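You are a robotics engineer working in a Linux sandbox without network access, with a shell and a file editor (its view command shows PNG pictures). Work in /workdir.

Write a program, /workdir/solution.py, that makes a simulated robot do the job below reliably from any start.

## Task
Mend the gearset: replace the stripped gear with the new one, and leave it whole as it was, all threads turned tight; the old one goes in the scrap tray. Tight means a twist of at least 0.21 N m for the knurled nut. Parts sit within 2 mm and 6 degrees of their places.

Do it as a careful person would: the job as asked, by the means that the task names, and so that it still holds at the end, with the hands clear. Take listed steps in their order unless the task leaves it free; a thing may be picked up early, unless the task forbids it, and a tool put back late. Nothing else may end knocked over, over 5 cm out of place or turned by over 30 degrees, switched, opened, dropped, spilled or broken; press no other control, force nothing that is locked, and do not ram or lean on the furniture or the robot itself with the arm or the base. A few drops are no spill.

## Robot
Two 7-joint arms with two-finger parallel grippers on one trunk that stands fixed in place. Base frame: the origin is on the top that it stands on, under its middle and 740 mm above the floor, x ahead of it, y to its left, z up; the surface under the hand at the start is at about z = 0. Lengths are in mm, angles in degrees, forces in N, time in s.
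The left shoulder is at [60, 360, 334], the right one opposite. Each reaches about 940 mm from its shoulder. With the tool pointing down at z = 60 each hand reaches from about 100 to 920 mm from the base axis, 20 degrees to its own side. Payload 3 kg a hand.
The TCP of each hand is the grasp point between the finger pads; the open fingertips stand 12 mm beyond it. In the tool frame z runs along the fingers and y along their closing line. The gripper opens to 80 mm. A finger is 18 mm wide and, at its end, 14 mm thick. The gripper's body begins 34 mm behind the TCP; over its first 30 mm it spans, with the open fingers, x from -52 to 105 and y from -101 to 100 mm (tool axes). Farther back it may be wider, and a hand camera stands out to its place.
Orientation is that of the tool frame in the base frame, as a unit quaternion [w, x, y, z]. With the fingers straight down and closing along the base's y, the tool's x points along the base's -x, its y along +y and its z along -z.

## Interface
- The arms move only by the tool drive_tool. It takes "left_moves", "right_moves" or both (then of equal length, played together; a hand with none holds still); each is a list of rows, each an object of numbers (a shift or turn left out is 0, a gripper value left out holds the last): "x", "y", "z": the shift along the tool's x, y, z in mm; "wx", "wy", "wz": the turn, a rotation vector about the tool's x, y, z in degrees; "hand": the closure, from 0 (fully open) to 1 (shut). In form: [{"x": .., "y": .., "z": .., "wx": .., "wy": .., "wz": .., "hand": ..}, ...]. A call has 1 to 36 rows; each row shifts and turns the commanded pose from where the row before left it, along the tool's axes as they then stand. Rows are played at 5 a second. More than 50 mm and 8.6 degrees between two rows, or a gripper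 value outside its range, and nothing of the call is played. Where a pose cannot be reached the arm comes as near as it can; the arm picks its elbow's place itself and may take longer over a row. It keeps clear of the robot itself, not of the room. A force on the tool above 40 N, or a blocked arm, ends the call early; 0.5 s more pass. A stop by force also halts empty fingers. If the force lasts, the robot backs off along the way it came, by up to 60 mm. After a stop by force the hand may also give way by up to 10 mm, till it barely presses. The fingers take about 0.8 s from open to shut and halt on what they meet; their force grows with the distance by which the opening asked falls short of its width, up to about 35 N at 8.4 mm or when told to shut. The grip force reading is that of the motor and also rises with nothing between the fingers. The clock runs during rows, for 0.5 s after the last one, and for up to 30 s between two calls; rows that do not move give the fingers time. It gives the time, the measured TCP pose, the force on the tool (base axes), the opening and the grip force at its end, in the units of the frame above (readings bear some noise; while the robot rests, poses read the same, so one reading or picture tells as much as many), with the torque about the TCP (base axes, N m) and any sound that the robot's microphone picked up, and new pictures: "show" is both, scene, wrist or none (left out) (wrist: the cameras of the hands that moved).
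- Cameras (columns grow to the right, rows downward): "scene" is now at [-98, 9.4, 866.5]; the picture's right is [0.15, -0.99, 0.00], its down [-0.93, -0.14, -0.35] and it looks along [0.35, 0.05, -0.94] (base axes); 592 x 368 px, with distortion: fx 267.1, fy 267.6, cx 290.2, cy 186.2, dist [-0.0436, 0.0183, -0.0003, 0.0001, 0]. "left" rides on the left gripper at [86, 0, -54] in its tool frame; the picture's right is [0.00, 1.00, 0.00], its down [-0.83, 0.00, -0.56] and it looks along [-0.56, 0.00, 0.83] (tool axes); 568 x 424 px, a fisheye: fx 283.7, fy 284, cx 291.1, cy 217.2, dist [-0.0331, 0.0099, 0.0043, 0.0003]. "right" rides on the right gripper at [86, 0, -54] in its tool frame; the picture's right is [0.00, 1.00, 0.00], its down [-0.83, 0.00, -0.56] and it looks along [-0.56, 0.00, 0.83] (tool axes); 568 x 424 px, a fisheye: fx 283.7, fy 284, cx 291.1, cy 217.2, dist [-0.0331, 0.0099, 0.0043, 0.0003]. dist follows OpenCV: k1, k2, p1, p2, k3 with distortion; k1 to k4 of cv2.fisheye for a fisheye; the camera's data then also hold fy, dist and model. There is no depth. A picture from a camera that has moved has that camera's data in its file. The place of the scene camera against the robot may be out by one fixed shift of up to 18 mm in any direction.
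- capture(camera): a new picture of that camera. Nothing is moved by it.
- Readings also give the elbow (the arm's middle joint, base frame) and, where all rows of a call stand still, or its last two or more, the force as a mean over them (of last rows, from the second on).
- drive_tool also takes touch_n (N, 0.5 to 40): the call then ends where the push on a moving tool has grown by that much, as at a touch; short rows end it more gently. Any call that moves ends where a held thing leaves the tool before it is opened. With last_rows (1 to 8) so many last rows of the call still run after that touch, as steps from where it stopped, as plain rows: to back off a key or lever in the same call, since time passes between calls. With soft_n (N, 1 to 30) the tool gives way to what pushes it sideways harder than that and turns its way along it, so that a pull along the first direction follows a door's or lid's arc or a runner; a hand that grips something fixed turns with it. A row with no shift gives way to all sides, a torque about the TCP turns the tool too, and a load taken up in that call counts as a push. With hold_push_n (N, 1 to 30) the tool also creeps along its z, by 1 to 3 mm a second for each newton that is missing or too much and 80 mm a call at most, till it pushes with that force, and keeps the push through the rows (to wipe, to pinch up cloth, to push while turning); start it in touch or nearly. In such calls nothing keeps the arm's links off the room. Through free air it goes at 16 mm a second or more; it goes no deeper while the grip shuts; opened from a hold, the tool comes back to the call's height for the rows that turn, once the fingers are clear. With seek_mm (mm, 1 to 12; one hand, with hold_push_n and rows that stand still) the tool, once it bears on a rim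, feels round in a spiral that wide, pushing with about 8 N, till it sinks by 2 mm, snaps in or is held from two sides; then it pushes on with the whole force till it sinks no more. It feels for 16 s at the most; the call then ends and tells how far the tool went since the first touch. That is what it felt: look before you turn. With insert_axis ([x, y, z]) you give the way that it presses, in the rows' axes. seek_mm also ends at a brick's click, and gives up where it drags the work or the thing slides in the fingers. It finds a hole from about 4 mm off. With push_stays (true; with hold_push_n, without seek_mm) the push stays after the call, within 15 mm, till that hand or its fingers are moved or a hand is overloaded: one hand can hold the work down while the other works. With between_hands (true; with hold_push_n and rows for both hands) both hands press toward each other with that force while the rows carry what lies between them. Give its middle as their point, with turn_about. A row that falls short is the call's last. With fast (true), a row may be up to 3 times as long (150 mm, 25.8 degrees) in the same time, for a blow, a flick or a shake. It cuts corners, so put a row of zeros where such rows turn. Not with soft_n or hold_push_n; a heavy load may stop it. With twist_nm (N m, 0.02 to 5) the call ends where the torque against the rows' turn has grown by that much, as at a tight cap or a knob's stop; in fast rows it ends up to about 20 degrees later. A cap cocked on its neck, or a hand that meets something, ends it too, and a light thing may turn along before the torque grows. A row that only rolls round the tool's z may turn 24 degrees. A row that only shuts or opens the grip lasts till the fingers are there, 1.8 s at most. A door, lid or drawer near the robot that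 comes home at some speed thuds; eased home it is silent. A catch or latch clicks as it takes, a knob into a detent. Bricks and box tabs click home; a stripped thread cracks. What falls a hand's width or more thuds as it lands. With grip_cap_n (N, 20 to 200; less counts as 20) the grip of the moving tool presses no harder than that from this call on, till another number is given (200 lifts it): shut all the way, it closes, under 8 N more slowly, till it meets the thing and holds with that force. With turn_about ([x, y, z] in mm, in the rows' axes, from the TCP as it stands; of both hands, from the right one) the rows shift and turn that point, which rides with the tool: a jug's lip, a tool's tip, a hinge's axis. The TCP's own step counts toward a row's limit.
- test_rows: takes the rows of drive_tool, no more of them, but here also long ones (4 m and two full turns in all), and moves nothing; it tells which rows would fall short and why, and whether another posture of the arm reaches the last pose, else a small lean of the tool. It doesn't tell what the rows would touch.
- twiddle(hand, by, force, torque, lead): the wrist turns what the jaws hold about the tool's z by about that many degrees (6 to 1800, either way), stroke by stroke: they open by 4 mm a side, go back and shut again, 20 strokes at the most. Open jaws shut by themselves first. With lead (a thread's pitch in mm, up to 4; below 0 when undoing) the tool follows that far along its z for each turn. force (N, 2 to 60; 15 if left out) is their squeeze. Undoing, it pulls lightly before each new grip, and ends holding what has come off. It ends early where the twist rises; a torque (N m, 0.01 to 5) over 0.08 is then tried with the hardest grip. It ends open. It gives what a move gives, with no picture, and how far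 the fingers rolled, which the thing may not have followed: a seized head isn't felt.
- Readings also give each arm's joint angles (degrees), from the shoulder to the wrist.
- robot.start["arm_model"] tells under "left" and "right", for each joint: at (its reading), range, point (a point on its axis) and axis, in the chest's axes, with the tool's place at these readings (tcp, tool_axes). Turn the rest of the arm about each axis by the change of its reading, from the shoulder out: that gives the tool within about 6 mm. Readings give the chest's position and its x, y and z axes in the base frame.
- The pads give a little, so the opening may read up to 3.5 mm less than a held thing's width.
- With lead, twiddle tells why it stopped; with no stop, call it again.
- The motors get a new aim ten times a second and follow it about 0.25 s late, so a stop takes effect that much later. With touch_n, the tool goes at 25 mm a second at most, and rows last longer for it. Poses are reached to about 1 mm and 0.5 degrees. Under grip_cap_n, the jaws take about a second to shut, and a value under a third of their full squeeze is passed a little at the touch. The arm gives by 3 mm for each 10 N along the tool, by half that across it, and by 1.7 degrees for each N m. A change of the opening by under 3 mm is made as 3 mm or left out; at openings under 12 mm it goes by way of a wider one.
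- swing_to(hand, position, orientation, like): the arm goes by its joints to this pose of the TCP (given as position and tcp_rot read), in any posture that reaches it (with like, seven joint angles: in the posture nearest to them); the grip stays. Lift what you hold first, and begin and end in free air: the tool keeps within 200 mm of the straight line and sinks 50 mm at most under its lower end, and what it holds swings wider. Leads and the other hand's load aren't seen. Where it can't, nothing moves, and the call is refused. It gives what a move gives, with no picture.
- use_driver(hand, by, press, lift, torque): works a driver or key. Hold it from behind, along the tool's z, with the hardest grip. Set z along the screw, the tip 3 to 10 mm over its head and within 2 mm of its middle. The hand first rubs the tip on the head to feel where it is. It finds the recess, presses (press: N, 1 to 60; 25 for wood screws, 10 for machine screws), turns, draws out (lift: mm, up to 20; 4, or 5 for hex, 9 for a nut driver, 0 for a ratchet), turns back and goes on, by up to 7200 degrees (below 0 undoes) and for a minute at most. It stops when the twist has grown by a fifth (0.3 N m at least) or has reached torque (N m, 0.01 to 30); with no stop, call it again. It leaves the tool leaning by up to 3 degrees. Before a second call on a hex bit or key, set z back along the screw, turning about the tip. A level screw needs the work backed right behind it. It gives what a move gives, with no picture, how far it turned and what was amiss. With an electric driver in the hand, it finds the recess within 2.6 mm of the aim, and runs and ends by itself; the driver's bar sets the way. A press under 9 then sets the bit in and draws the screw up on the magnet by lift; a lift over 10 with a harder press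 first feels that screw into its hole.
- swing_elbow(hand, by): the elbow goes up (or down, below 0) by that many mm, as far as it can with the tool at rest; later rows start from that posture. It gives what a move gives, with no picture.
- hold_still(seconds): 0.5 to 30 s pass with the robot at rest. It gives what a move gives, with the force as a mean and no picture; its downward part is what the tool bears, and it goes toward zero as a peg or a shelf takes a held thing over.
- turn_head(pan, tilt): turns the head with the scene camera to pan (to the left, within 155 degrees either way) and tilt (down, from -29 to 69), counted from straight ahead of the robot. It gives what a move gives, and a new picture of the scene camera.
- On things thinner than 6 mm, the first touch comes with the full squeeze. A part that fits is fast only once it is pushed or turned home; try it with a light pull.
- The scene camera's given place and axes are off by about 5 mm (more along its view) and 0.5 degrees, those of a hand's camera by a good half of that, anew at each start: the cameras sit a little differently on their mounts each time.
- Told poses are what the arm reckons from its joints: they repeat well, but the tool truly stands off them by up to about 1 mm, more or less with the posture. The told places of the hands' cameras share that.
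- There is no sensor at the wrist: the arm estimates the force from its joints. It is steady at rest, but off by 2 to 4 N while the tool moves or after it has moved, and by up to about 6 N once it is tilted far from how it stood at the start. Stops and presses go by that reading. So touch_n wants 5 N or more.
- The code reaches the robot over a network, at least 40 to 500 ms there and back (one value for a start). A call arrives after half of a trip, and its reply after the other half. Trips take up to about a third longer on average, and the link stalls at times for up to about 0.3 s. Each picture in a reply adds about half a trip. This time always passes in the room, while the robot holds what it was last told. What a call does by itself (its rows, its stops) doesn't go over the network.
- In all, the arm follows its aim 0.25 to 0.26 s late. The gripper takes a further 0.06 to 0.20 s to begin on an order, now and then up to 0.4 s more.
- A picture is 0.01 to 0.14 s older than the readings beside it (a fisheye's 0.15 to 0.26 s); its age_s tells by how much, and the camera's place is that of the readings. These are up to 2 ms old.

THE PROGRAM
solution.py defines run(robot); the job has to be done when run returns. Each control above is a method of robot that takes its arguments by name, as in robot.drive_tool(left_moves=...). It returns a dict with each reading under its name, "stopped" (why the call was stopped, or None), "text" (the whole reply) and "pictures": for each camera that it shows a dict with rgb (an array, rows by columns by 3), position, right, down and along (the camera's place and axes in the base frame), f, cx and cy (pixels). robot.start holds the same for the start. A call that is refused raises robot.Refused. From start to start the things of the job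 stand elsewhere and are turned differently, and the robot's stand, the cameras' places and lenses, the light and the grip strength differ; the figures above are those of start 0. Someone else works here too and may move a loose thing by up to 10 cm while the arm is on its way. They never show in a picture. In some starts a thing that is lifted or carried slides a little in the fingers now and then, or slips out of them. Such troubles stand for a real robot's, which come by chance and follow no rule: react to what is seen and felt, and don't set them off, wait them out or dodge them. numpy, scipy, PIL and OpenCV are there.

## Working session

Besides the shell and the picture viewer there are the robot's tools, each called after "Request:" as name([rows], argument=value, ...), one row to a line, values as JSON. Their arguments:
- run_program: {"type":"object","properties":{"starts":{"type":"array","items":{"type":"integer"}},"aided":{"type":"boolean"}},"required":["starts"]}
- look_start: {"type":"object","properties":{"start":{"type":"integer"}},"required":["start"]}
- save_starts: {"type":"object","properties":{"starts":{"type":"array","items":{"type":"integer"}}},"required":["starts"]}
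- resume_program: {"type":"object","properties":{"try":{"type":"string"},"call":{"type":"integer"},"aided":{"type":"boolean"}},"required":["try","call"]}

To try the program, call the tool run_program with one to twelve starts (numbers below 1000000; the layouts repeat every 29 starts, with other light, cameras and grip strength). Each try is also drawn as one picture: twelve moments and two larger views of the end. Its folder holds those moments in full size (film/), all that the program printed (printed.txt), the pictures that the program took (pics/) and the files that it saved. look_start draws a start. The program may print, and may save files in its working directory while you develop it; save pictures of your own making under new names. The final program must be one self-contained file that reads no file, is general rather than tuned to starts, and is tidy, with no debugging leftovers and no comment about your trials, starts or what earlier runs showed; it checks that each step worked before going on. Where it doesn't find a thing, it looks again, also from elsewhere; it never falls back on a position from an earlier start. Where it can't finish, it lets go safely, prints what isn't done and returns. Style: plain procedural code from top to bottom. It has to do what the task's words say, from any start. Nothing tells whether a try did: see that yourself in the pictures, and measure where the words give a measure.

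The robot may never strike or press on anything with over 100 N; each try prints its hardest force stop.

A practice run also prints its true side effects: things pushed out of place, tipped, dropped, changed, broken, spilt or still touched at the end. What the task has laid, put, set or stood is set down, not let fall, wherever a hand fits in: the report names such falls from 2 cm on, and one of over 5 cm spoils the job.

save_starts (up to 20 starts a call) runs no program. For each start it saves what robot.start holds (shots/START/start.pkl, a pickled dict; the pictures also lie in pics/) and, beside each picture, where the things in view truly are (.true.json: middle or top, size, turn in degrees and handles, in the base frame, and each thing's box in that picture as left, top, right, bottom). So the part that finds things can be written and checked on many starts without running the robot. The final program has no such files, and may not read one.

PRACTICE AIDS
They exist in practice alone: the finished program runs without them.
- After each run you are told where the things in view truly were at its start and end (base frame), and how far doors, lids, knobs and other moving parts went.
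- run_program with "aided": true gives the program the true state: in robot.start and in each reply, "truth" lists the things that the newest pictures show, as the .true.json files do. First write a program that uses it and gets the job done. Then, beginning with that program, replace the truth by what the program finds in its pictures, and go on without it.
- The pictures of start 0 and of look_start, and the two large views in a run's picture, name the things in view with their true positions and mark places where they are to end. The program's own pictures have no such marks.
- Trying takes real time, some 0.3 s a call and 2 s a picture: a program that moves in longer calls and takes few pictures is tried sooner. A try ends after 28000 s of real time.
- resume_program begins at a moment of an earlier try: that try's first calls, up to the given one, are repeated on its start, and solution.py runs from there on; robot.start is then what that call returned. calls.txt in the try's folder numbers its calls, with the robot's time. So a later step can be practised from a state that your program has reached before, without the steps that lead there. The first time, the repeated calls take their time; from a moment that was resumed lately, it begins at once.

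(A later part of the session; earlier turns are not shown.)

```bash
    frame[:3, :3] = Rotation.from_quat([x, y, z, w]).as_matrix()
    return frame


def skin_of(job, hand):
    """The hand's points, with those of a part that it holds."""
    points = hand_points(width_of(job, hand))
    if hand in job.held:
        name, frame = job.held[hand]
        points = np.vstack([points, carried(frame, SHAPES[name].edges[::6, :3])])
    return points


def lose(job, name, near):
    """Note that a part has to be sought, and where to begin."""
    job.poses.pop(name, None)
    job.hints[name] = np.array(near[:3, 3])


def note(job, reply):
    """Keep a reply's readings, and see that what a hand held is still in it."""
    job.now = reply
    for hand, (name, _) in list(job.held.items()):
        if not 0.4 * PARTS[name]["radius"] < width_of(job, hand) or "held thing left" in (reply["stopped"] or ""):
            del job.held[hand]
            lose(job, name, tool_of(job, hand))
            job.aim[hand] = tool_of(job, hand)
            raise Setback(f"the {name} slipped from the fingers")
    return reply


def rows_between(start, goal, step):
    run, turn = goal[:3, 3] - start[:3, 3], turn_of(inverse(start) @ goal)
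    count = int(np.clip(np.ceil(max(np.linalg.norm(run) / step, np.linalg.norm(turn) / 8)), 1, 36))
    shifts = [run / count @ (start @ pose(turn=turn * k / count))[:3, :3] for k in range(count)]
    return [dict(zip(("x", "y", "z", "wx", "wy", "wz"), map(float, (*shift, *turn / count)))) for shift in shifts]


def drive(job, hand, goal, step=15, **options):
    """Move the tool in a straight line; says whether it got there without a stop."""
    reply = job.robot.drive_tool(**{hand + "_moves": rows_between(job.aim[hand], goal, step)}, **options)
    job.aim[hand] = goal
    note(job, reply)
    arrived = not reply["stopped"] and apart(tool_of(job, hand), goal) < 5
    if not arrived:
        job.aim[hand] = tool_of(job, hand)
    return arrived


def rise(job, hand, height):
    """Lift the tool straight up to this height."""
    goal = raised(job.aim[hand], max(0, height - job.aim[hand][2, 3]))
    return drive(job, hand, goal, 10)


def set_width(job, hand, width):
    return note(job, job.robot.drive_tool(**{hand + "_moves": [{"hand": float(np.clip(1 - width / 80, 0, 1))}]}))


def swing(job, hand, joints, goal):
    """Go by the joints to a pose; says whether the robot took the order and carried it out."""
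    x, y, z, w = Rotation.from_matrix(goal[:3, :3]).as_quat().tolist()
    try:
        reply = job.robot.swing_to(hand=hand, position=goal[:3, 3].tolist(), orientation=[w, x, y, z], like=joints.tolist())
    except job.robot.Refused:
        return False
    job.aim[hand] = goal
    note(job, reply)
    if reply["stopped"]:
        job.aim[hand] = tool_of(job, hand)
        rise(job, hand, job.aim[hand][2, 3] + 30)
        raise Setback(f"the {hand} arm was stopped on its way")
    return True


def travel(job, hand, maps, joints, goal):
    """Bring the tool to a pose in free air, round all that is known; says whether it got there."""
    arm = job.arms[hand]
    for attempt in range(3):
        for route in routes(job, hand, maps, joints, skin_of(job, hand))[attempt:attempt + 1]:
            frames = [*link_moves(arm, np.array(route))[:-1, 6] @ arm.tool, goal]
            if all(swing(job, hand, posture, frame) for posture, frame in zip(route, frames)):
                return True
    return False


def rest(job, hand):
    """Put an arm out of the other one's way."""
    if np.abs(joints_of(job, hand) - job.rest[hand]).max() > 15:
        arm = job.arms[hand]
        travel(job, hand, obstacles(job), job.rest[hand], link_moves(arm, job.rest[hand][None])[0, 6] @ arm.tool)


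def hover(job, hand, maps, ways, lift):
    """Go to `lift` over the best of the ranked goals that the robot can come down onto, and give that goal."""
    rest(job, other_hand(hand))
    tried = []
    for _, goal, joints in ways:
        if len(tried) < 8 and all(np.abs(joints - earlier).max() > 20 for earlier in tried):
            tried.append(joints)
            if travel(job, hand, maps, joints, raised(goal, lift)):
                rows = rows_between(job.aim[hand], goal, 15)
                if "fall short" not in job.robot.test_rows(**{hand + "_moves": rows})["text"]:
                    return goal
    return None


def look(job, hand):
    """A picture of the hand's camera with the arm at rest."""
    reply = note(job, job.robot.drive_tool(**{hand + "_moves": [{"x": 0}]}, show="wrist"))
    shot = make_shot(reply["pictures"][hand], tool_of(job, hand), job.mounts[hand], width_of(job, hand))
    shot.hand = hand
    return shot


def remount(job, shots):
    """Place earlier pictures anew with the cameras' mounts as they are known now."""
    for shot in shots:
        shot.camera = shot.tool @ job.mounts[shot.hand]
    return shots


def look_at(job, hands, point, distance, earlier=()):
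    """A picture of a point from about this far, and from another side than the earlier pictures."""
    maps, ways = obstacles(job), {}
    for hand in hands:
        goals, costs = [], []
        for yaw in range(0, 360, 30):
            for lean in (0, 15, 30):
                for far in (1, 1.25, 1.6):
                    turn = downward((0, 0, 0), yaw, lean)
                    goal = pose(point - (turn @ job.mounts[hand] @ pose((0, 0, far * distance)))[:3, 3]) @ turn
                    alike = [goal[:2, 1] @ shot.tool[:2, 1] for shot in earlier]
                    goals.append(goal)
                    costs.append(0.4 * lean + 40 * (far - 1) + 60 * max([0.0] + alike) + 30 * (hand != job.worker))
        ways[hand] = rank(job, hand, maps, goals, costs, 0, hand_points(80) + (0, 0, 15))
    for hand in sorted((hand for hand in hands if ways[hand]), key=lambda hand: ways[hand][0][0]):
        set_width(job, hand, 80)
        if hover(job, hand, maps, ways[hand], 0) is not None:
            return look(job, hand)
    return None

EOF
cat > src/70_survey.py <<'EOF'

# ---------------------------------------------------------------- getting to know the bench

def survey(job, stations):
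    """Pictures of the bench by both hands from high up; each station is an x and a distance from the middle."""
    shots = []
    for x, aside in [*stations, (470, 360)]:
        for hand, side in zip(HANDS, (1, -1)):
            goal = downward((x, side * aside, 400), 0, 30)
            joints = solve(job.arms[hand], goal[None], np.array([[0.0, -20, 0, 130, 0, 80, 0]]), 60)[0][0]
            job.rest[hand] = joints if aside == 360 else job.rest.get(hand)
            if job.room is None:
                drive(job, hand, goal, 45)
            else:
                travel(job, hand, obstacles(job), joints, goal)
            shots.append(look(job, hand))
    return shots


def levelled(frame):
    return pose((frame[0, 3], frame[1, 3], 0), (0, 0, yaw_of(frame)))


def calibrate(job, hand):
    """Find how the camera really sits on the hand, from pictures of the gearset from three sides."""
    shots, sightings = [], []
    for distance in (200, 170, 170, 200, 230):
        shot = look_at(job, [hand], carried(job.poses[MOTOR], np.array([0, 0, 85]))[0], distance, shots)
        if shot is not None:
            match, frame = sight_gearset(job, [shot], levelled(job.poses[MOTOR])[:3, 3], 130)
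            if match > GEARSET_MATCH:
                if apart(frame, job.poses[MOTOR]) > 25:
                    shots, sightings = [], []
                move_gearset(job, levelled(frame))
                shots.append(shot)
                sightings.append(frame)
        if len(shots) == 3:
            break
    else:
        raise GiveUp("the gearset could not be seen from close by")
    rates = np.vstack([np.hstack([np.eye(3)[:, :2], -shot.camera[:3, :3]]) for shot in shots] + [0.1 * np.eye(5)[2:]])
    first = np.linalg.lstsq(rates, np.concatenate([frame[:3, 3] for frame in sightings] + [np.zeros(3)]), rcond=None)[0]
    job.mounts[hand] = job.mounts[hand] @ pose(first[2:])
    base = pose((*first[:2], 0), (0, 0, yaw_of(sightings[-1])))

    def place(x, shot):
        return shot.camera @ inverse(pose(x[:3], x[3:6])) @ inverse(shot.camera) @ nudged(base, [*x[6:9], 0, 0, x[9]])

    x = fit(gearset_shape(job), remount(job, shots), place, (2, 2, 2, 0.3, 0.3, 0.3, 2, 2, 0.5, 1), (4, 3, 2, 1.5, 1.5))
    job.mounts[hand] = job.mounts[hand] @ pose(x[:3], x[3:6])
    move_gearset(job, nudged(base, [*x[6:8], 0, 0, 0, x[9]]))
    return remount(job, shots)


def prepare(robot):
    """Look over the bench, find the gearset and the tray, and calibrate both cameras."""
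    job = SimpleNamespace(robot=robot, now=robot.start, poses={MOTOR: pose()}, hints={}, held={}, rest={}, room=None,
                          pin=0, phase=0.0, tight=False, arms={hand: make_arm(robot.start, hand) for hand in HANDS})
    job.aim = {hand: tool_of(job, hand) for hand in HANDS}
    job.mounts = {hand: MOUNT for hand in HANDS}
    for name in (NUT, SLEEVE, RETAINER, OLD):
        job.poses[name] = seat_of(job, name)
    return job


def explore(job):
    shots = []
    for stations in ([(470, 200), (290, 170)], [(560, 130), (380, 130), (330, 450)]):
        shots += survey(job, stations)
        match, frame = sight_gearset(job, shots, BENCH, 500)
        if match > 0.1:
            break
    else:
        raise GiveUp("the gearset was not found")
    move_gearset(job, levelled(frame))
    job.worker = max(HANDS, key=lambda hand: np.linalg.norm(job.arms[hand].point[0] - frame[:3, 3]))
    map_room(job, shots)
    calibrate(job, other_hand(job.worker))
    close = calibrate(job, job.worker)
    job.pin = worn_pin(job, close)
    job.poses[OLD] = seat_of(job, OLD)
    remount(job, shots)
    match, frame = sight_tray(job, shots, BENCH, 500)
    if match > TRAY_MATCH:
        job.poses[TRAY] = frame
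    for frame in by_place(colour_search(SHAPES[NEW], shots, [pose()], BENCH, 500, 4), 4, 1):
        if heights_at(job.room, frame[:3, 3]) < 100 and apart(frame, job.poses[MOTOR]) > 80:
            job.poses.setdefault(NEW, frame)
    map_room(job, shots + close)


def register(job, shot, others=()):
    """Measure the gearset afresh in this picture."""
    body, expected = gearset_shape(job), levelled(job.poses[MOTOR])
    frame = fit_pose(body, [shot], expected, (2, 2, 1.5, 0.1, 0.1, 0.5), (4, 3, 2, 1.5, 1.5), others)
    if match_of(body, [shot], frame, others) > GEARSET_MATCH:
        move_gearset(job, frame)
        return
    match, frame = sight_gearset(job, [shot], expected[:3, 3], 140)
    if match > GEARSET_MATCH:
        move_gearset(job, levelled(frame))
    raise Setback("the gearset is not where it was")


def tooth_phase(job, shot, others=()):
    """By how much the two sound gears are turned from having a tooth point at the shaft."""
    phases = np.arange(-7.5, 7.5, 0.5)
    flanks = shape([teeth(14)], [], {})
    marks = [sum(edge_match(flanks, [shot], job.poses[MOTOR] @ pose((*pin, 65), (0, 0, phase)), others)
                 for k, pin in enumerate(PINS) if k != job.pin) for phase in phases]
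    return float(np.angle(np.sum(marks * np.exp(2j * np.pi * phases / 15)), deg=True) / 24)


def sight_on_peg(job, name, shot):
    """The match and pose of a part that is on its shaft or pin, at whatever height and turn."""
    seat, others = seat_of(job, name), solids_of(job, name)
    guesses = [seat @ pose((0, 0, up)) @ turn for turn in attitudes(name, False)
               for up in np.arange(0, PARTS[name]["peg"] - PARTS[name]["seat"] + 1, 2) if up < 19 or name != RETAINER]
    guesses.sort(key=lambda guess: -edge_match(SHAPES[name], [shot], guess, others, 1.5)
                 * colour_match(SHAPES[name], [shot], guess, others))
    return best_fit(SHAPES[name], [shot], guesses[:3], (0.15, 0.15, 1.5, 0.5, 0.5, 3), others)


def is_on_peg(job, name):
    offset = (inverse(seat_of(job, name)) @ job.poses[name])[:3, 3]
    return np.hypot(offset[0], offset[1]) < 4 and offset[2] > -4


def observe(job, name, shot):
    """Measure a part afresh in this picture, where it was or near by; notes it as lost if it is not there."""
    known = job.poses[name]
    if is_on_peg(job, name):
        register(job, shot)
        match, frame = sight_on_peg(job, name, shot)
    else:
        flat = tilt_of(known) < 3
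        match, frame = best_fit(SHAPES[name], [shot], [known], (3, 3, 0.5, 0.2, 0.2, 6) if flat else (2, 2, 1, 3, 3, 3),
                                solids_of(job, name))
        if flat:
            nearby = sight_part(job, name, [shot], known[:3, 3], 30 if match > PART_MATCH else 130)
            match, frame = max((match, frame), nearby, key=lambda entry: entry[0])
    if match < PART_MATCH:
        lose(job, name, known)
        raise Setback(f"the {name} is not where it was")
    job.poses[name] = frame


def search(job, name):
    """Find a part that was lost: near where it was last, then all over the bench."""
    raise GiveUp(f"the {name} was not found")

EOF
cat > src/80_job.py <<'EOF'

# ---------------------------------------------------------------- taking and laying down

LEANS = (0, -10, -18, 10, 20, 30, 40)


def opening(name):
    return 2 * PARTS[name]["radius"] + 18


def tip_depth(lean):
    """How far the fingertips reach under the TCP."""
    return 12 * np.cos(np.radians(lean)) + 9 * abs(np.sin(np.radians(lean)))


def grasps(job, name):
    """The tool poses that take a part across its middle, with what speaks against each."""
    frame, part = job.poses[name], PARTS[name]
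    if tilt_of(frame) < 12 or tilt_of(frame) > 168:
        yaws = yaw_of(frame) + {RETAINER: np.arange(0, 360, 60), NEW: np.arange(7.5, 360, 15)}.get(name, np.arange(0, 360, 15))
        foot = middle(name, frame) - (0, 0, part["height"] / 2)
        leans = LEANS[:1] if is_on_peg(job, name) else LEANS
        ways = [(downward(foot + (0, 0, max(part["grip"], tip_depth(lean) + 1.5) + up), yaw, lean),
                 8 * up + (lean != 0) * (45 + 0.5 * abs(lean))) for yaw in yaws for lean in leans for up in (0, 2.5)]
    else:
        ways = []
    return [goal for goal, _ in ways], [cost for _, cost in ways]


def lift_for(job, name):
    """How far over its place a part is clear of it."""
    return max(25, 142 - job.poses[name][2, 3]) if is_on_peg(job, name) else 60


def approach(job, name, hands):
    """Bring an open hand down round a part, looking first; `hands` tells what speaks against each hand."""
    for _ in range(3):
        maps, lift, points = obstacles(job, name), lift_for(job, name), hand_points(opening(name))
        goals, costs = grasps(job, name)
        ways = {hand: rank(job, hand, maps, goals, np.add(costs, hands[hand]), lift, points) for hand in hands}
        planned, goal = job.poses[name], None
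        for hand in sorted((hand for hand in hands if ways[hand]), key=lambda hand: ways[hand][0][0]):
            set_width(job, hand, opening(name))
            goal = hover(job, hand, obstacles(job), ways[hand], lift)
            if goal is not None:
                break
        if goal is None:
            raise GiveUp(f"no hand gets at the {name}")
        observe(job, name, look(job, hand))
        if apart(job.poses[name], planned) < 12:
            goal = min(grasps(job, name)[0], key=lambda other: np.abs(turn_of(inverse(goal) @ other)).sum() + apart(
                other, pose(job.poses[name][:3, 3] - planned[:3, 3]) @ goal))
            drive(job, hand, raised(goal, lift))
            drive(job, hand, raised(goal, 25))
            if drive(job, hand, goal, 5, touch_n=10):
                return hand
            rise(job, hand, goal[2, 3] + lift)
            raise Setback(f"the hand met something on its way down to the {name}")
    raise Setback(f"the {name} does not stay in its place")


def hold(job, hand, name):
    """Count the part as held, with its middle on the line on which the fingers close."""
    frame = inverse(tool_of(job, hand)) @ job.poses.pop(name)
    frame[1, 3] -= middle(name, frame)[1]
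    job.held[hand] = name, frame


def take(job, name, hands):
    """Pick a part up and lift it clear; gives the hand."""
    hand = approach(job, name, hands)
    height = job.aim[hand][2, 3] + lift_for(job, name)
    set_width(job, hand, 0)
    if not -(9 if name == OLD else 4.5) < width_of(job, hand) - 2 * PARTS[name]["radius"] < 2.5:
        set_width(job, hand, opening(name))
        rise(job, hand, height)
        raise Setback(f"the fingers did not close on the {name}")
    hold(job, hand, name)
    if not rise(job, hand, height):
        release(job, hand, height)
        raise Setback(f"the {name} did not come free")
    return hand


def release(job, hand, height):
    """Let go and draw the hand up to this height."""
    name, frame = job.held.pop(hand)
    job.poses[name] = tool_of(job, hand) @ frame
    set_width(job, hand, opening(name))
    rise(job, hand, height)


def measure_hold(job, hand, shot):
    """Measure how the part sits in the fingers, where it may have slid."""
    name, frame = job.held[hand]
    starts = [nudged(frame, (x, 0, z, 0, 0, 0)) for x, z in ((0, 0), (3, 0), (-3, 0), (0, 3), (0, -3), (0, 6))]
    frames = [nudged(start, fit(SHAPES[name], [shot], lambda x, shot: shot.tool @ nudged(start, x),
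                                (2, 1, 2, 1, 4, 3), (6, 4, 3, 2, 1.5, 1.5))) for start in starts]
    matches = [match_of(SHAPES[name], [shot], shot.tool @ frame) for frame in frames]
    if max(matches) > PART_MATCH:
        job.held[hand] = name, frames[np.argmax(matches)]
    return max(matches) > PART_MATCH


def held_solids(job, hand):
    name, frame = job.held[hand]
    return [moved_solid(tool_of(job, hand) @ frame, solid) for solid in SHAPES[name].solids]


def ways_down(job, hand, maps, places, costs, per_degree, lift):
    """The ranked ways to lay the held part on one of these places."""
    name, frame = job.held[hand]
    goals, totals = [], []
    for lean in LEANS:
        for yaw in range(0, 360, 15 if len(places) < 30 else 30):
            turn = downward((0, 0, 0), yaw, lean)
            depth = max(-carried(turn @ frame, SHAPES[name].edges[:, :3])[:, 2].min(), tip_depth(lean) + 1)
            frames = np.tile(turn, (len(places), 1, 1))
            frames[:, :3, 3] = places + (*-middle(name, turn @ frame)[:2], depth)
            tilt = tilt_of(turn @ frame)
            goals.append(frames)
            totals.append(costs + per_degree * (tilt if name == RETAINER else min(tilt, 180 - tilt)))
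    return rank(job, hand, maps, np.vstack(goals), np.concatenate(totals), lift, hand_points(opening(name)))


def set_down(job, hand, goal, lift):
    """Lower the held part till it touches, let go and see where it lies."""
    name = job.held[hand][0]
    drive(job, hand, raised(goal, 22))
    drive(job, hand, raised(goal, -4), 2, touch_n=6)
    if job.aim[hand][2, 3] > goal[2, 3] + 12:
        rise(job, hand, goal[2, 3] + lift)
        job.room[footprint(levelled(goal), 30, 30)] += 20
        raise Setback(f"something is in the way under the {name}")
    release(job, hand, goal[2, 3] + lift)
    left = job.poses[name]
    if tilt_of(left) < 40:
        job.poses[name] = raised(levelled(left), goal[2, 3] - goal[2, 3])
    observe(job, name, look(job, hand))


def lay_on_bench(job, hand, next_hand):
    """Lay the held part on a free place close by, from where `next_hand` can take it."""
    maps = obstacles(job)
    gap = heights_at(CELL * ndimage.distance_transform_edt(maps.snug == 0), GRID[::8, ::8])
    room = heights_at(CELL * ndimage.distance_transform_edt(maps.snug < 40), GRID[::8, ::8])
    free = (gap > 52) & (GRID[::8, ::8, 0] > 110)
    places = np.column_stack([GRID[::8, ::8][free], np.zeros(free.sum())])
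    costs = 0.1 * np.linalg.norm(places[:, :2] - job.aim[hand][:2, 3], axis=1) + 0.3 * (110 - room[free]).clip(0)
    costs += 0.1 * np.linalg.norm(places - job.poses[MOTOR][:3, 3], axis=1)
    for user in {hand, next_hand}:
        costs += 0.4 * (np.abs(np.linalg.norm(places[:, :2] - job.arms[user].point[0, :2], axis=1) - 500) - 150).clip(0)
    best = np.argsort(costs)[:150]
    goal = hover(job, hand, maps, ways_down(job, hand, maps, places[best], costs[best], 3, 60), 60)
    if goal is None:
        raise GiveUp("there is no free place on the bench")
    set_down(job, hand, goal, 60)


# ---------------------------------------------------------------- the scrap tray

def in_tray(job):
    if TRAY not in job.poses:
        return False
    x, y, z = middle(OLD, inverse(job.poses[TRAY]) @ job.poses[OLD])
    return abs(x) < 48 and abs(y) < 33 and z < 24


def lay_in_tray(job, hand):
    """Lay the held gear in the tray; says False if this hand cannot get there."""
    for _ in range(3):
        maps, planned = obstacles(job), job.poses[TRAY]
        offsets = np.array([(x, y, 5) for x in (-15, 0, 15) for y in (-8, 0, 8)])
        ways = ways_down(job, hand, obstacles(job), carried(planned, offsets), 0.3 * np.abs(offsets).sum(1), 1, 70)
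        goal = hover(job, hand, maps, [way for way in ways if way[0] < 90], 70)
        if goal is None:
            return False
        match, frame = sight_tray(job, [look(job, hand)], planned[:3, 3], 140, held_solids(job, hand))
        if match < TRAY_MATCH:
            del job.poses[TRAY]
            return False
        job.poses[TRAY] = frame
        if apart(frame, planned) < 5 and abs(frame[:2, 0] @ planned[:2, 1]) < 0.1:
            set_down(job, hand, goal, 70)
            return True
    return False


def scrap(job, name):
    """One move of the stripped gear toward the tray."""
    spans = {hand: np.linalg.norm(job.arms[hand].point[0, :2] - job.poses[TRAY][:2, 3]) for hand in HANDS}
    better = min(HANDS, key=lambda hand: abs(spans[hand] - 500))
    hand = take(job, name, {hand: 0.3 * max(0, 320 - spans[hand]) + 15 * (hand != job.worker) for hand in HANDS})
    if not lay_in_tray(job, hand):
        lay_on_bench(job, hand, better)


# ---------------------------------------------------------------- the nut

def twiddle(job, by, **options):
    hand = job.worker
    job.now = job.robot.twiddle(hand=hand, by=by, lead=np.sign(by) * PITCH, force=30, **options)
    job.aim[hand] = tool_of(job, hand)
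    return job.now["stopped"] or ""


def undo_nut(job):
    """Turn the nut off its thread and lift it clear."""
    hand = approach(job, NUT, {job.worker: 0})
    for _ in range(8):
        if "come off" in twiddle(job, -1800):
            job.poses[NUT] = tool_of(job, hand) @ pose((0, 0, PARTS[NUT]["grip"]), (0, 180, 0))
            hold(job, hand, NUT)
            rise(job, hand, 158)
            return hand
        drive(job, hand, downward((*job.poses[MOTOR][:2, 3], job.aim[hand][2, 3]), yaw_of(job.aim[hand]) + 180))
    rise(job, hand, 170)
    raise Setback("the nut does not come off")


def tighten_nut(job):
    """Turn the nut, which the open hand stands round, down till it is tight."""
    hand = job.worker
    for _ in range(8):
        stopped = twiddle(job, 1800, torque=TORQUE)
        print("twiddle", job.now["text"][-300:], job.now[hand + "_position"])
        if stopped:
            break
        drive(job, hand, downward((*job.poses[MOTOR][:2, 3], job.aim[hand][2, 3]), yaw_of(job.aim[hand]) + 180))
    set_width(job, hand, opening(NUT))
    rise(job, hand, 158)
    observe(job, NUT, look(job, hand))
    job.tight = is_seated(job, NUT)


# ---------------------------------------------------------------- taking apart and building up

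def take_off(job, name):
    hand = undo_nut(job) if name == NUT and is_on_peg(job, NUT) else take(job, name, either_hand(job))
    lay_on_bench(job, hand, job.worker)


def is_off(job, name):
    x, y, z = middle(name, inverse(job.poses[MOTOR]) @ job.poses[name])
    return z < 40 or np.hypot(x, y) > 80


def either_hand(job):
    return {job.worker: 0, other_hand(job.worker): 45}


def seat_turns(job, name):
    """The turns about its axis with which the part fits its seat."""
    return np.arange(0, 360, PARTS[name]["turn"] or 15) + (job.phase if name == NEW else 0)


def aim_at_seat(job, hand, up):
    """Look at the held part and its seat; gives the tool pose, near the present one, that seats it."""
    shot = look(job, hand)
    measure_hold(job, hand, shot)
    name, frame = job.held[hand]
    register(job, shot, held_solids(job, hand))
    seat = pose(seat_of(job, name)[:3, 3], (0, 0, yaw_of(job.poses[MOTOR])))
    if name == NEW:
        job.phase = tooth_phase(job, shot, held_solids(job, hand))
    turns = seat_turns(job, name) if PARTS[name]["turn"] else [yaw_of(inverse(seat) @ shot.tool @ frame)]
    goal = min((seat @ spun(turn) @ inverse(frame) for turn in turns),
               key=lambda goal: np.linalg.norm(turn_of(inverse(shot.tool) @ goal)))
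    drive(job, hand, raised(goal, up))
    return goal


def insert(job, hand):
    """Bring the held part down onto its shaft or pin."""
    name, frame = job.held[hand]
    part, maps = PARTS[name], obstacles(job)
    lift, over_peg = 142 - part["seat"], part["peg"] - part["seat"] + 4
    goals = [seat_of(job, name) @ spun(turn) @ inverse(frame) for turn in seat_turns(job, name)]
    ways = rank(job, hand, maps, goals, np.zeros(len(goals)), lift, hand_points(opening(name)) - (0, 0, 2))
    if hover(job, hand, maps, ways, lift) is None:
        return False
    goal = aim_at_seat(job, hand, lift)
    drive(job, hand, raised(goal, over_peg + 4), 8, touch_n=10)
    goal = aim_at_seat(job, hand, over_peg)
    drive(job, hand, raised(goal, -2), 2, touch_n=8)
    print("insert", name, round(job.aim[hand][2, 3] - goal[2, 3], 1), job.now[hand + "_contact_force"])
    look(job, hand)
    if name == NUT:
        job.poses[NUT] = tool_of(job, hand) @ job.held.pop(hand)[1]
        tighten_nut(job)
        return True
    release(job, hand, goal[2, 3] + lift)
    observe(job, name, look(job, hand))
    return True


def put_on(job, name):
    """One move of a part toward its seat."""
    hand = take(job, name, either_hand(job))
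    frame = job.held[hand][1]
    if hand != job.worker or abs(frame[2, 2]) < 0.99 or not insert(job, hand):
        lay_on_bench(job, hand, job.worker)


def is_home(job, name):
    return is_seated(job, name) and (name != NUT or job.tight)


def bring(job, name, arrived, move):
    """Repeat a move of a part, looking for it where need be, till it has arrived."""
    for _ in range(12):
        try:
            for hand in list(job.held):
                lay_on_bench(job, hand, job.worker)
            if name not in job.poses:
                search(job, name)
            if arrived(job, name):
                return
            move(job, name)
        except Setback as trouble:
            print("Setback:", trouble)
    raise GiveUp(f"the {name} could not be brought to its place")


def mend(job):
    explore(job)
    for name in (NUT, SLEEVE, RETAINER):
        bring(job, name, is_off, take_off)
    bring(job, OLD, lambda job, name: in_tray(job), scrap)
    for name in (NEW, RETAINER, SLEEVE, NUT):
        bring(job, name, is_home, put_on)
    rest(job, job.worker)


def run(robot):
    job = prepare(robot)
    try:
        mend(job)
        print("The gearset is mended.")
    except GiveUp as trouble:
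        print("Not done:", trouble)
EOF
python - <<'EOF'
s=open('/workdir/src/10_base.py').read()
s=s.replace('''PINS = ((-36.0, 0.0), (18.0, -31.18), (18.0, 31.18))
''','''PINS = ((-36.0, 0.0), (18.0, -31.18), (18.0, 31.18))
PITCH = 1.75
TORQUE = 0.35  # N m; the nut counts as tight from 0.21 on
BENCH = np.array([300.0, 0.0, 0.0])
GEARSET_MATCH, TRAY_MATCH, PART_MATCH = 0.2, 0.2, 0.2
''')
open('/workdir/src/10_base.py','w').write(s)
EOF
cat > dev/tail.py <<'EOF'


# ======== development only: log and record
import pickle as _pk, time as _time, traceback as _tb, builtins as _bi
_LOG = open("log.txt", "w"); _REC = []; _T = {}; _SHORT = []
_NAMES = {"knurled nut": NUT, "spacer sleeve": SLEEVE, "retainer plate": RETAINER, "stripped gear": OLD, "new gear": NEW, "scrap tray": TRAY}
def _log(*a): _bi.print(*a, file=_LOG); _LOG.flush()
def print(*a):
    _log("##", *a); _SHORT.append(" ".join(map(str, a))[:90])
def _r(v, n=1): return np.round(np.asarray(v, float), n).tolist()
class _Robot:
    def __init__(self, robot): self._r = robot; self.start = robot.start; self.Refused = robot.Refused; self.n = 0
    def __getattr__(self, name):
        def call(**k):
            self.n += 1
            try: r = getattr(self._r, name)(**k)
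            except self._r.Refused as e:
                _REC.append((name, k, e.args)); _log(f"{self.n} {name} REFUSED {e}"[:300]); raise
            _REC.append((name, k, {a: ({c: dict(p, rgb=cv2.imencode('.png', p['rgb'])[1]) for c, p in b.items()} if a == 'pictures' else b) for a, b in r.items()}))
            for t in r.get("truth") or []:
                if t["name"] in _NAMES: _T[_NAMES[t["name"]]] = (t["centre"], t["yaw"], t["tilt"])
            h = k.get("hand") or ("left" if "left_moves" in k else "right")
            if name == "test_rows":
                if "fall short" in r["text"]: _log(f"{self.n} test_rows", r["text"][:300].replace("\n", " "))
            elif h + "_position" in r:
                extra = {a: b for a, b in k.items() if a not in ("hand", "left_moves", "right_moves", "position", "orientation", "like")}
                off = f" like_off={np.abs(np.subtract(k['like'], r[h + '_joint angles'])).max():.0f}" if "like" in k else ""
                _log(f"{self.n} {name[:5]} {h[0]} t={r['time_s']:.0f} p={r[h + '_position']} w={r[h + '_gripper_width']} F={_r(r[h + '_contact_force'], 0)} j={[int(j) for j in r[h + '_joint angles']]}{off} {extra or ''} {(r['stopped'] or '')[:110]}")
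            return r
        return call
def _wrap(name, show):
    f = globals()[name]
    def g(*a, **k):
        out = f(*a, **k); _log("   >", name, show(out, *a)); return out
    globals()[name] = g
def _nm(body): return next((n for n, s in SHAPES.items() if s is body), "set")
def _ps(T): return None if T is None else f"{_r(T[:3, 3])} yaw {yaw_of(T):.1f} tilt {tilt_of(T):.1f}"
_wrap("best_fit", lambda o, body, *a: f"{_nm(body)} m={o[0]:.2f} {_ps(o[1])} true {_T.get(_nm(body))}")
_wrap("register", lambda o, job, shot, *a: f"{_ps(job.poses[MOTOR])} m={match_of(gearset_shape(job), [shot], job.poses[MOTOR], *a):.2f}")
_wrap("calibrate", lambda o, job, h: f"{h} {_r((inverse(MOUNT) @ job.mounts[h])[:3, 3])} {_r(turn_of(inverse(MOUNT) @ job.mounts[h]), 2)} {_ps(job.poses[MOTOR])}")
_wrap("measure_hold", lambda o, job, h, shot: f"{job.held[h][0]} m={match_of(SHAPES[job.held[h][0]], [shot], shot.tool @ job.held[h][1]):.2f} {_r(job.held[h][1][:3, 3])} axis {_r(np.degrees(job.held[h][1][:2, 2]))} world {_ps(shot.tool @ job.held[h][1])} true {_T.get(job.held[h][0])}")
_wrap("tooth_phase", lambda o, *a: round(o, 1))
_wrap("rank", lambda o, job, h, maps, goals, *a: f"{h} {len(goals)}->{len(o)} " + (f"cost {o[0][0]:.0f} at {_r(o[0][1][:3, 3], 0)} j={_r(o[0][2], 0)}" if o else ""))
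_run = run
def run(robot):
    t0 = _time.process_time()
    try: _run(_Robot(robot))
    except Exception:
        _log(_tb.format_exc()); _SHORT.append("CRASH " + _tb.format_exc()[-300:])
    _pk.dump(dict(start=robot.start, calls=_REC), open("rec.pkl", "wb"))
    _bi.print(" | ".join(_SHORT)[-700:], f"cpu {_time.process_time() - t0:.0f}")
EOF
cat > build.sh <<'EOF'
#!/bin/bash
cd /workdir; cat src/[1-8]*.py > final.py; if [ "$1" = final ]; then cp final.py solution.py; else cat final.py dev/tail.py > solution.py; fi; python -m pyflakes final.py 2>/dev/null; python -c "import ast;ast.parse(open('solution.py').read())"; wc -l final.py
EOF
chmod +x build.sh; ./build.sh
```

```text
1393 final.py
```

Request:
run_program(starts=[19,0], aided=true)

```text
start 19: the program ran to its end; ended at 585 s after 144 calls; force stops 2, the hardest at 40 N; side effects: none; picture: runs/011_start19/film.png
truly, at the start (base frame, mm): new gear middle [365.0, -45.0, 7.0], turned -161.0 degrees; planet gear middle [263.0, -71.0, 72.0], turned -90.0 degrees; planet gear middle [263.0, -9.0, 72.0], turned -90.0 degrees; retainer plate middle [236.0, -40.0, 87.0], turned -90.0 degrees; knurled nut middle [245.0, -40.0, 117.0], turned -90.0 degrees; stripped gear middle [209.0, -40.0, 72.0], turned -90.0 degrees; scrap top [283.0, 183.0, 4.0], turned -110.0 degrees; lid middle [690.0, 320.0, 153.0], turned -90.0 degrees; lubricant can middle [690.0, 320.0, 81.0], turned -90.0 degrees; gear leaflet middle [538.0, 59.0, 133.0], turned -89.0 degrees
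truly, at the end (base frame, mm): new gear middle [365.0, -45.0, 7.0], turned -161.0 degrees; planet gear middle [263.0, -71.0, 72.0], turned -90.0 degrees; planet gear middle [263.0, -9.0, 72.0], turned -90.0 degrees; retainer plate middle [174.0, -182.0, 8.0], turned -149.0 degrees; spacer sleeve middle [339.0, -191.0, 8.0], turned -89.0 degrees; knurled nut middle [258.0, -211.0, 7.0], turned -75.0 degrees; stripped gear middle [284.0, 182.0, 11.0], turned -150.0 degrees; scrap top [283.0, 183.0, 4.0], turned -110.0 degrees; scrap tray middle [283.0, 183.0, 14.0], turned -110.0 degrees; gear leaflet middle [538.0, 59.0, 133.0], turned -89.0 degrees; thumb nut middle [250.0, 555.0, 7.0], turned -90.0 degrees; yellow parts bin middle [620.0, -510.0, 63.0], turned -87.0 degrees; lubricant can middle [690.0, 320.0, 81.0], turned -90.0 degrees; enamel mug middle [235.0, -410.0, 40.0], turned -177.0 degrees; lid middle [690.0, 320.0, 153.0], turned -90.0 degrees
Setback: the hand met something on its way down to the stripped gear | Setback: the hand met something on its way down to the stripped gear | Setback: the hand met something on its way down to the stripped gear | Not done: no hand gets at the new gear cpu 31

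start 0: the program ran to its end; ended at 52 s after 30 calls; force stops 0; side effects: none; picture: runs/011_start0/film.png
truly, at the start (base frame, mm): new gear middle [113.0, -166.0, 7.0], turned -23.0 degrees; planet gear middle [263.0, 29.0, 72.0], turned -90.0 degrees; planet gear middle [263.0, 91.0, 72.0], turned -90.0 degrees; retainer plate middle [236.0, 60.0, 87.0], turned -90.0 degrees; spacer sleeve middle [245.0, 60.0, 103.0], turned -90.0 degrees; knurled nut middle [245.0, 60.0, 117.0], turned -90.0 degrees; stripped gear middle [209.0, 60.0, 72.0], turned -90.0 degrees; scrap top [267.0, 249.0, 4.0], turned -62.0 degrees; lid middle [690.0, 420.0, 153.0], turned -90.0 degrees; gear leaflet middle [560.0, 32.0, 133.0], turned -98.0 degrees; lubricant can middle [690.0, 420.0, 81.0], turned -90.0 degrees; scrap tray middle [267.0, 249.0, 14.0], turned -62.0 degrees; yellow parts bin middle [620.0, -410.0, 63.0], turned -87.0 degrees
truly, at the end (base frame, mm): new gear middle [113.0, -166.0, 7.0], turned -23.0 degrees; planet gear middle [263.0, 29.0, 72.0], turned -90.0 degrees; planet gear middle [263.0, 91.0, 72.0], turned -90.0 degrees; retainer plate middle [236.0, 60.0, 87.0], turned -90.0 degrees; spacer sleeve middle [245.0, 60.0, 103.0], turned -90.0 degrees; knurled nut middle [245.0, 60.0, 117.0], turned -90.0 degrees; stripped gear middle [209.0, 60.0, 72.0], turned -90.0 degrees; scrap top [267.0, 249.0, 4.0], turned -62.0 degrees; lid middle [690.0, 420.0, 153.0], turned -90.0 degrees; lubricant can middle [690.0, 420.0, 81.0], turned -90.0 degrees; enamel mug middle [235.0, -310.0, 40.0], turned -177.0 degrees; scrap tray middle [267.0, 249.0, 14.0], turned -62.0 degrees
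Not done: the gearset could not be seen from close by cpu 14
```

```bash
cd /workdir; ls; ls runs | tail -20; wc -l src/*; cat src/10_base.py src/20_shapes.py
```

```text
build.sh
dev
final.py
pics
runs
shots
solution.py
src
start0
007_start0
007_start10
007_start12
007_start13
007_start15
007_start17
007_start18
007_start2
007_start21
007_start24
007_start4
007_start7
008_start11
008_start19
008_start48
008_start77
009_start19
010_start19
011_start0
011_start19
   99 src/10_base.py
  111 src/20_shapes.py
  189 src/30_fit.py
  139 src/40_find.py
  204 src/50_plan.py
  159 src/60_move.py
  151 src/70_survey.py
  341 src/80_job.py
 1393 total
"""Mend the gearset: take off nut, sleeve and retainer, change the stripped gear, build it up again.

Lengths are in mm and angles in degrees. A pose is a 4 x 4 matrix in the base frame.
`job` is a namespace with all that is known: the last readings, the poses of the things and
a map of heights. Things are found by their colour and measured by fitting their edges.
"""
from types import SimpleNamespace

import cv2
import numpy as np
from scipy import ndimage
from scipy.spatial.transform import Rotation

HANDS = ("left", "right")
NUT, SLEEVE, RETAINER, OLD, NEW = "nut", "sleeve", "retainer", "stripped gear", "new gear"
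TRAY, MOTOR = "tray", "motor"

# A part's frame lies in the middle of its lower face. radius: where it is gripped; grip: the
# TCP's height over that face; seat: the height of that face in the gearset; peg: the top of
# the shaft or pin that it goes on; turn: the angle by which its shape repeats.
PARTS = {
    NUT: dict(colour="black", radius=16.5, height=12.5, grip=13.0, seat=110.6, peg=126, turn=0),
    SLEEVE: dict(colour="red", radius=10.2, height=15.6, grip=13.5, seat=95.0, peg=126, turn=0),
    RETAINER: dict(colour="brass", radius=13.6, height=15.0, grip=17.0, seat=80.0, peg=126, turn=120),
    OLD: dict(colour="grey", radius=26.0, height=14.0, grip=13.5, seat=65.0, peg=88, turn=0),
    NEW: dict(colour="white", radius=26.0, height=14.0, grip=13.5, seat=65.0, peg=88, turn=15),
}
PINS = ((-36.0, 0.0), (18.0, -31.18), (18.0, 31.18))
PITCH = 1.75
TORQUE = 0.35  # N m; the nut counts as tight from 0.21 on
BENCH = np.array([300.0, 0.0, 0.0])
GEARSET_MATCH, TRAY_MATCH, PART_MATCH = 0.2, 0.2, 0.2


class GiveUp(Exception):
    """The job cannot be finished."""


class Setback(Exception):
    """A step went wrong; look again and repeat it."""


# ---------------------------------------------------------------- poses

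def pose(position=(0, 0, 0), turn=(0, 0, 0)):
    """The pose with this position and this rotation vector."""
    result = np.eye(4)
    result[:3, :3] = cv2.Rodrigues(np.radians(np.asarray(turn, float)))[0]
    result[:3, 3] = position
    return result


def spun(angle):
    return pose(turn=(0, 0, angle))


def raised(frame, by):
    return pose((0, 0, by)) @ frame


def inverse(frame):
    return np.linalg.inv(frame)


def carried(frame, points):
    """Points of a frame (or of a stack of frames) in the frame above it."""
    return points @ np.swapaxes(frame[..., :3, :3], -1, -2) + frame[..., None, :3, 3]


def turn_of(matrix):
    return Rotation.from_matrix(matrix[..., :3, :3]).as_rotvec(degrees=True)


def tilt_of(frame):
    return np.degrees(np.arccos(np.clip(frame[2, 2], -1, 1)))


def yaw_of(frame):
    return np.degrees(np.arctan2(frame[1, 0], frame[0, 0]))


def apart(one, other):
    return np.linalg.norm(one[:3, 3] - other[:3, 3])


def nudged(frame, step):
    """The frame shifted by step[:3] and turned about its origin by step[3:], in base axes."""
    result = pose(turn=step[3:]) @ frame
    result[:3, 3] = frame[:3, 3] + step[:3]
    return result


def downward(position, yaw, lean=0):
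    """A tool pose with the fingers down. At yaw 0 the camera is on the robot's side; lean raises it."""
    return pose(position, (0, 0, yaw)) @ pose(turn=(0, 180 + lean, 0))


MOUNT = pose((86, 0, -54), (0, -34.2, 0)) @ spun(90)


# ---------------------------------------------------------------- shapes
# A shape has edges (rows of point and tangent), drums whose outline depends on the view,
# convex solids that hide things (rows of planes), patches (points of a known colour) and
# a halo (a colour that is not to be seen round it).

def ring(radius, z, count, x=0.0, y=0.0):
    angle = (np.arange(count) + 0.5) * 2 * np.pi / count
    cos, sin = np.cos(angle), np.sin(angle)
    return np.column_stack([x + radius * cos, y + radius * sin, z + 0 * cos, -sin, cos, 0 * cos])


def line(start, end, count):
    start, run = np.array(start, float), np.subtract(end, start)
    along = (np.arange(count)[:, None] + 0.5) / count
    return np.hstack([start + along * run, np.tile(run / np.linalg.norm(run), (count, 1))])


def outline(half_x, half_y, z, count, short=0):
    """The sides of a rectangle, each stopping short of the corners."""
    x, y = half_x - short, half_y - short
    return np.vstack([line((-x, s * half_y, z), (x, s * half_y, z), count) for s in (1, -1)]
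                     + [line((s * half_x, -y, z), (s * half_x, y, z), count) for s in (1, -1)])


def drum(radius, low, high, x=0.0, y=0.0):
    normals = ring(1, 0, 16)[:, :3]
    sides = np.column_stack([normals, normals @ (x, y, 0) + 0.98 * radius - 0.2])
    return np.vstack([sides, (0, 0, 1, high - 0.3), (0, 0, -1, -low - 0.3)])


def block(low, high):
    return np.vstack([np.column_stack([np.eye(3), np.subtract(high, 0.3)]),
                      np.column_stack([-np.eye(3), -np.add(low, 0.3)])])


def moved_edges(frame, edges):
    return np.hstack([carried(frame, edges[:, :3]), edges[:, 3:] @ frame[:3, :3].T])


def moved_solid(frame, solid):
    normals = solid[:, :3] @ frame[:3, :3].T
    return np.column_stack([normals, solid[:, 3] + normals @ frame[:3, 3]])


def shape(edges, solids, patches, drums=(), halo=None):
    return SimpleNamespace(edges=np.vstack(edges), solids=solids, drums=drums, halo=halo,
                           patches={colour: np.vstack(rows)[:, :3] for colour, rows in patches.items()})


def collar_shape(name, bore):
    radius, height, colour = (PARTS[name][key] for key in ("radius", "height", "colour"))
    edges = [ring(r, z, n) for z in (0, height) for r, n in ((radius, 48), (bore, 16))]
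    faces = [ring((radius + bore) / 2, z, 16) for z in (0, height)] + [ring(radius, height / 2, 24)]
    return shape(edges, [drum(radius, 0, height)], {colour: faces}, [(radius, 0, height)], colour)


def teeth(z):
    flanks = np.vstack([line((22.6, s * 1.3, z), (25.4, s * 0.95, z), 2) for s in (1, -1)])
    return np.vstack([moved_edges(spun(a), flanks) for a in range(0, 360, 15)])


def gear_shape(name):
    edges = [ring(r, z, 24) for z in (0, 14) for r in (10.7, 6.4)]
    edges += [teeth(z) if name == NEW else ring(22.5, z, 48) for z in (0, 14)]
    faces = [ring(r, z, 16) for z in (0, 14) for r in (14, 19)]
    if name == NEW:
        return shape(edges, [drum(25.5, 0, 14)], {"white": faces}, halo="white")
    return shape(edges, [drum(22, 0, 14)], {"wood": faces, "grey": [ring(8, z, 16) for z in (0, 14)]}, halo="grey")


def retainer_shape():
    arm = np.vstack([ring(8.5, 2.7, 24, 36), ring(4.8, 2.7, 12, 36), ring(8.5, 0, 24, 36)]
                    + [line((14, s * 5.9, z), (29, s * 5.9, z), 7) for s in (1, -1) for z in (0, 2.7)])
    arm = arm[(arm[:, 0] > 29.5) | (np.abs(arm[:, 1]) > 5.8)]
    face = np.vstack([part for z in (0, 2.7) for part in (line((15, 0, z), (29, 0, z), 5), ring(6.7, z, 6, 36))])
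    turns = [spun(a) for a in (60, 180, 300)]
    edges = [moved_edges(t, arm) for t in turns] + [ring(13.6, 15, 40), ring(7.0, 15, 20), ring(7.0, 0, 20)]
    solids = [moved_solid(t, s) for t in turns for s in (block((0, -5.9, 0), (30, 5.9, 2.7)), drum(8.5, 0, 2.7, 36))]
    faces = [moved_edges(t, face) for t in turns] + [ring(10.3, z, 12) for z in (0, 15)] + [ring(13.6, 9, 12)]
    return shape(edges, solids + [drum(13.6, 0, 15)], {"brass": faces}, [(13.6, 3, 15)], "brass")


def motor_shape():
    """What stays of the gearset: plate, motor, carrier, shaft and pins."""
    edges = [outline(59.7, 79.7, 5, 24), ring(59.5, 54, 64), ring(47.5, 63, 32), ring(5, 125.9, 24)]
    edges += [ring(5.7, 7.8, 12, x, y) for x in (47.5, -47.5) for y in (67.5, -67.5)]
    edges += [ring(3.8, 85.2, 16, x, y) for x, y in PINS]
    solids = [block((-59.7, -79.7, 0), (59.7, 79.7, 5)), drum(59.5, 12, 54), drum(47.5, 50, 63),
              drum(13, 60, 79), drum(6, 70, 121), drum(5, 70, 125.9)] + [drum(4, 60, 85.2, x, y) for x, y in PINS]
    patches = {"grey": [outline(54, 74, 5, 12)], "wood": [outline(66, 86, 0, 12)]}
    return shape(edges, solids, patches, [(6, 84, 120)])


def tray_shape():
    walls = [block((-65, y, 0), (65, y + 3, 28)) for y in (-50, 47)]
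    walls += [block((x, -50, 0), (x + 3, 50, 28)) for x in (-65, 62)]
    patches = {"red": [outline(58, 43, 26, 8), outline(30, 20, 4, 3)], "wood": [outline(73, 58, 0, 8)]}
    return shape([outline(65, 50, 28, 16, 8), outline(64, 49, 0, 16, 8)], walls, patches)


def hand_solids(width):
    """The fingers and the gripper's body in the tool frame."""
    gap = width / 2
    finger = [block((-11, gap - 1, -8), (11, gap + 16, 14)), block((-13, gap + 5, -40), (13, gap + 29, -4))]
    return finger + [moved_solid(spun(180), s) for s in finger] + [block((-26, -105, -110), (26, 105, -32))]


SHAPES = {NUT: collar_shape(NUT, 6.0), SLEEVE: collar_shape(SLEEVE, 6.2), RETAINER: retainer_shape(),
          OLD: gear_shape(OLD), NEW: gear_shape(NEW), MOTOR: motor_shape(), TRAY: tray_shape()}
```

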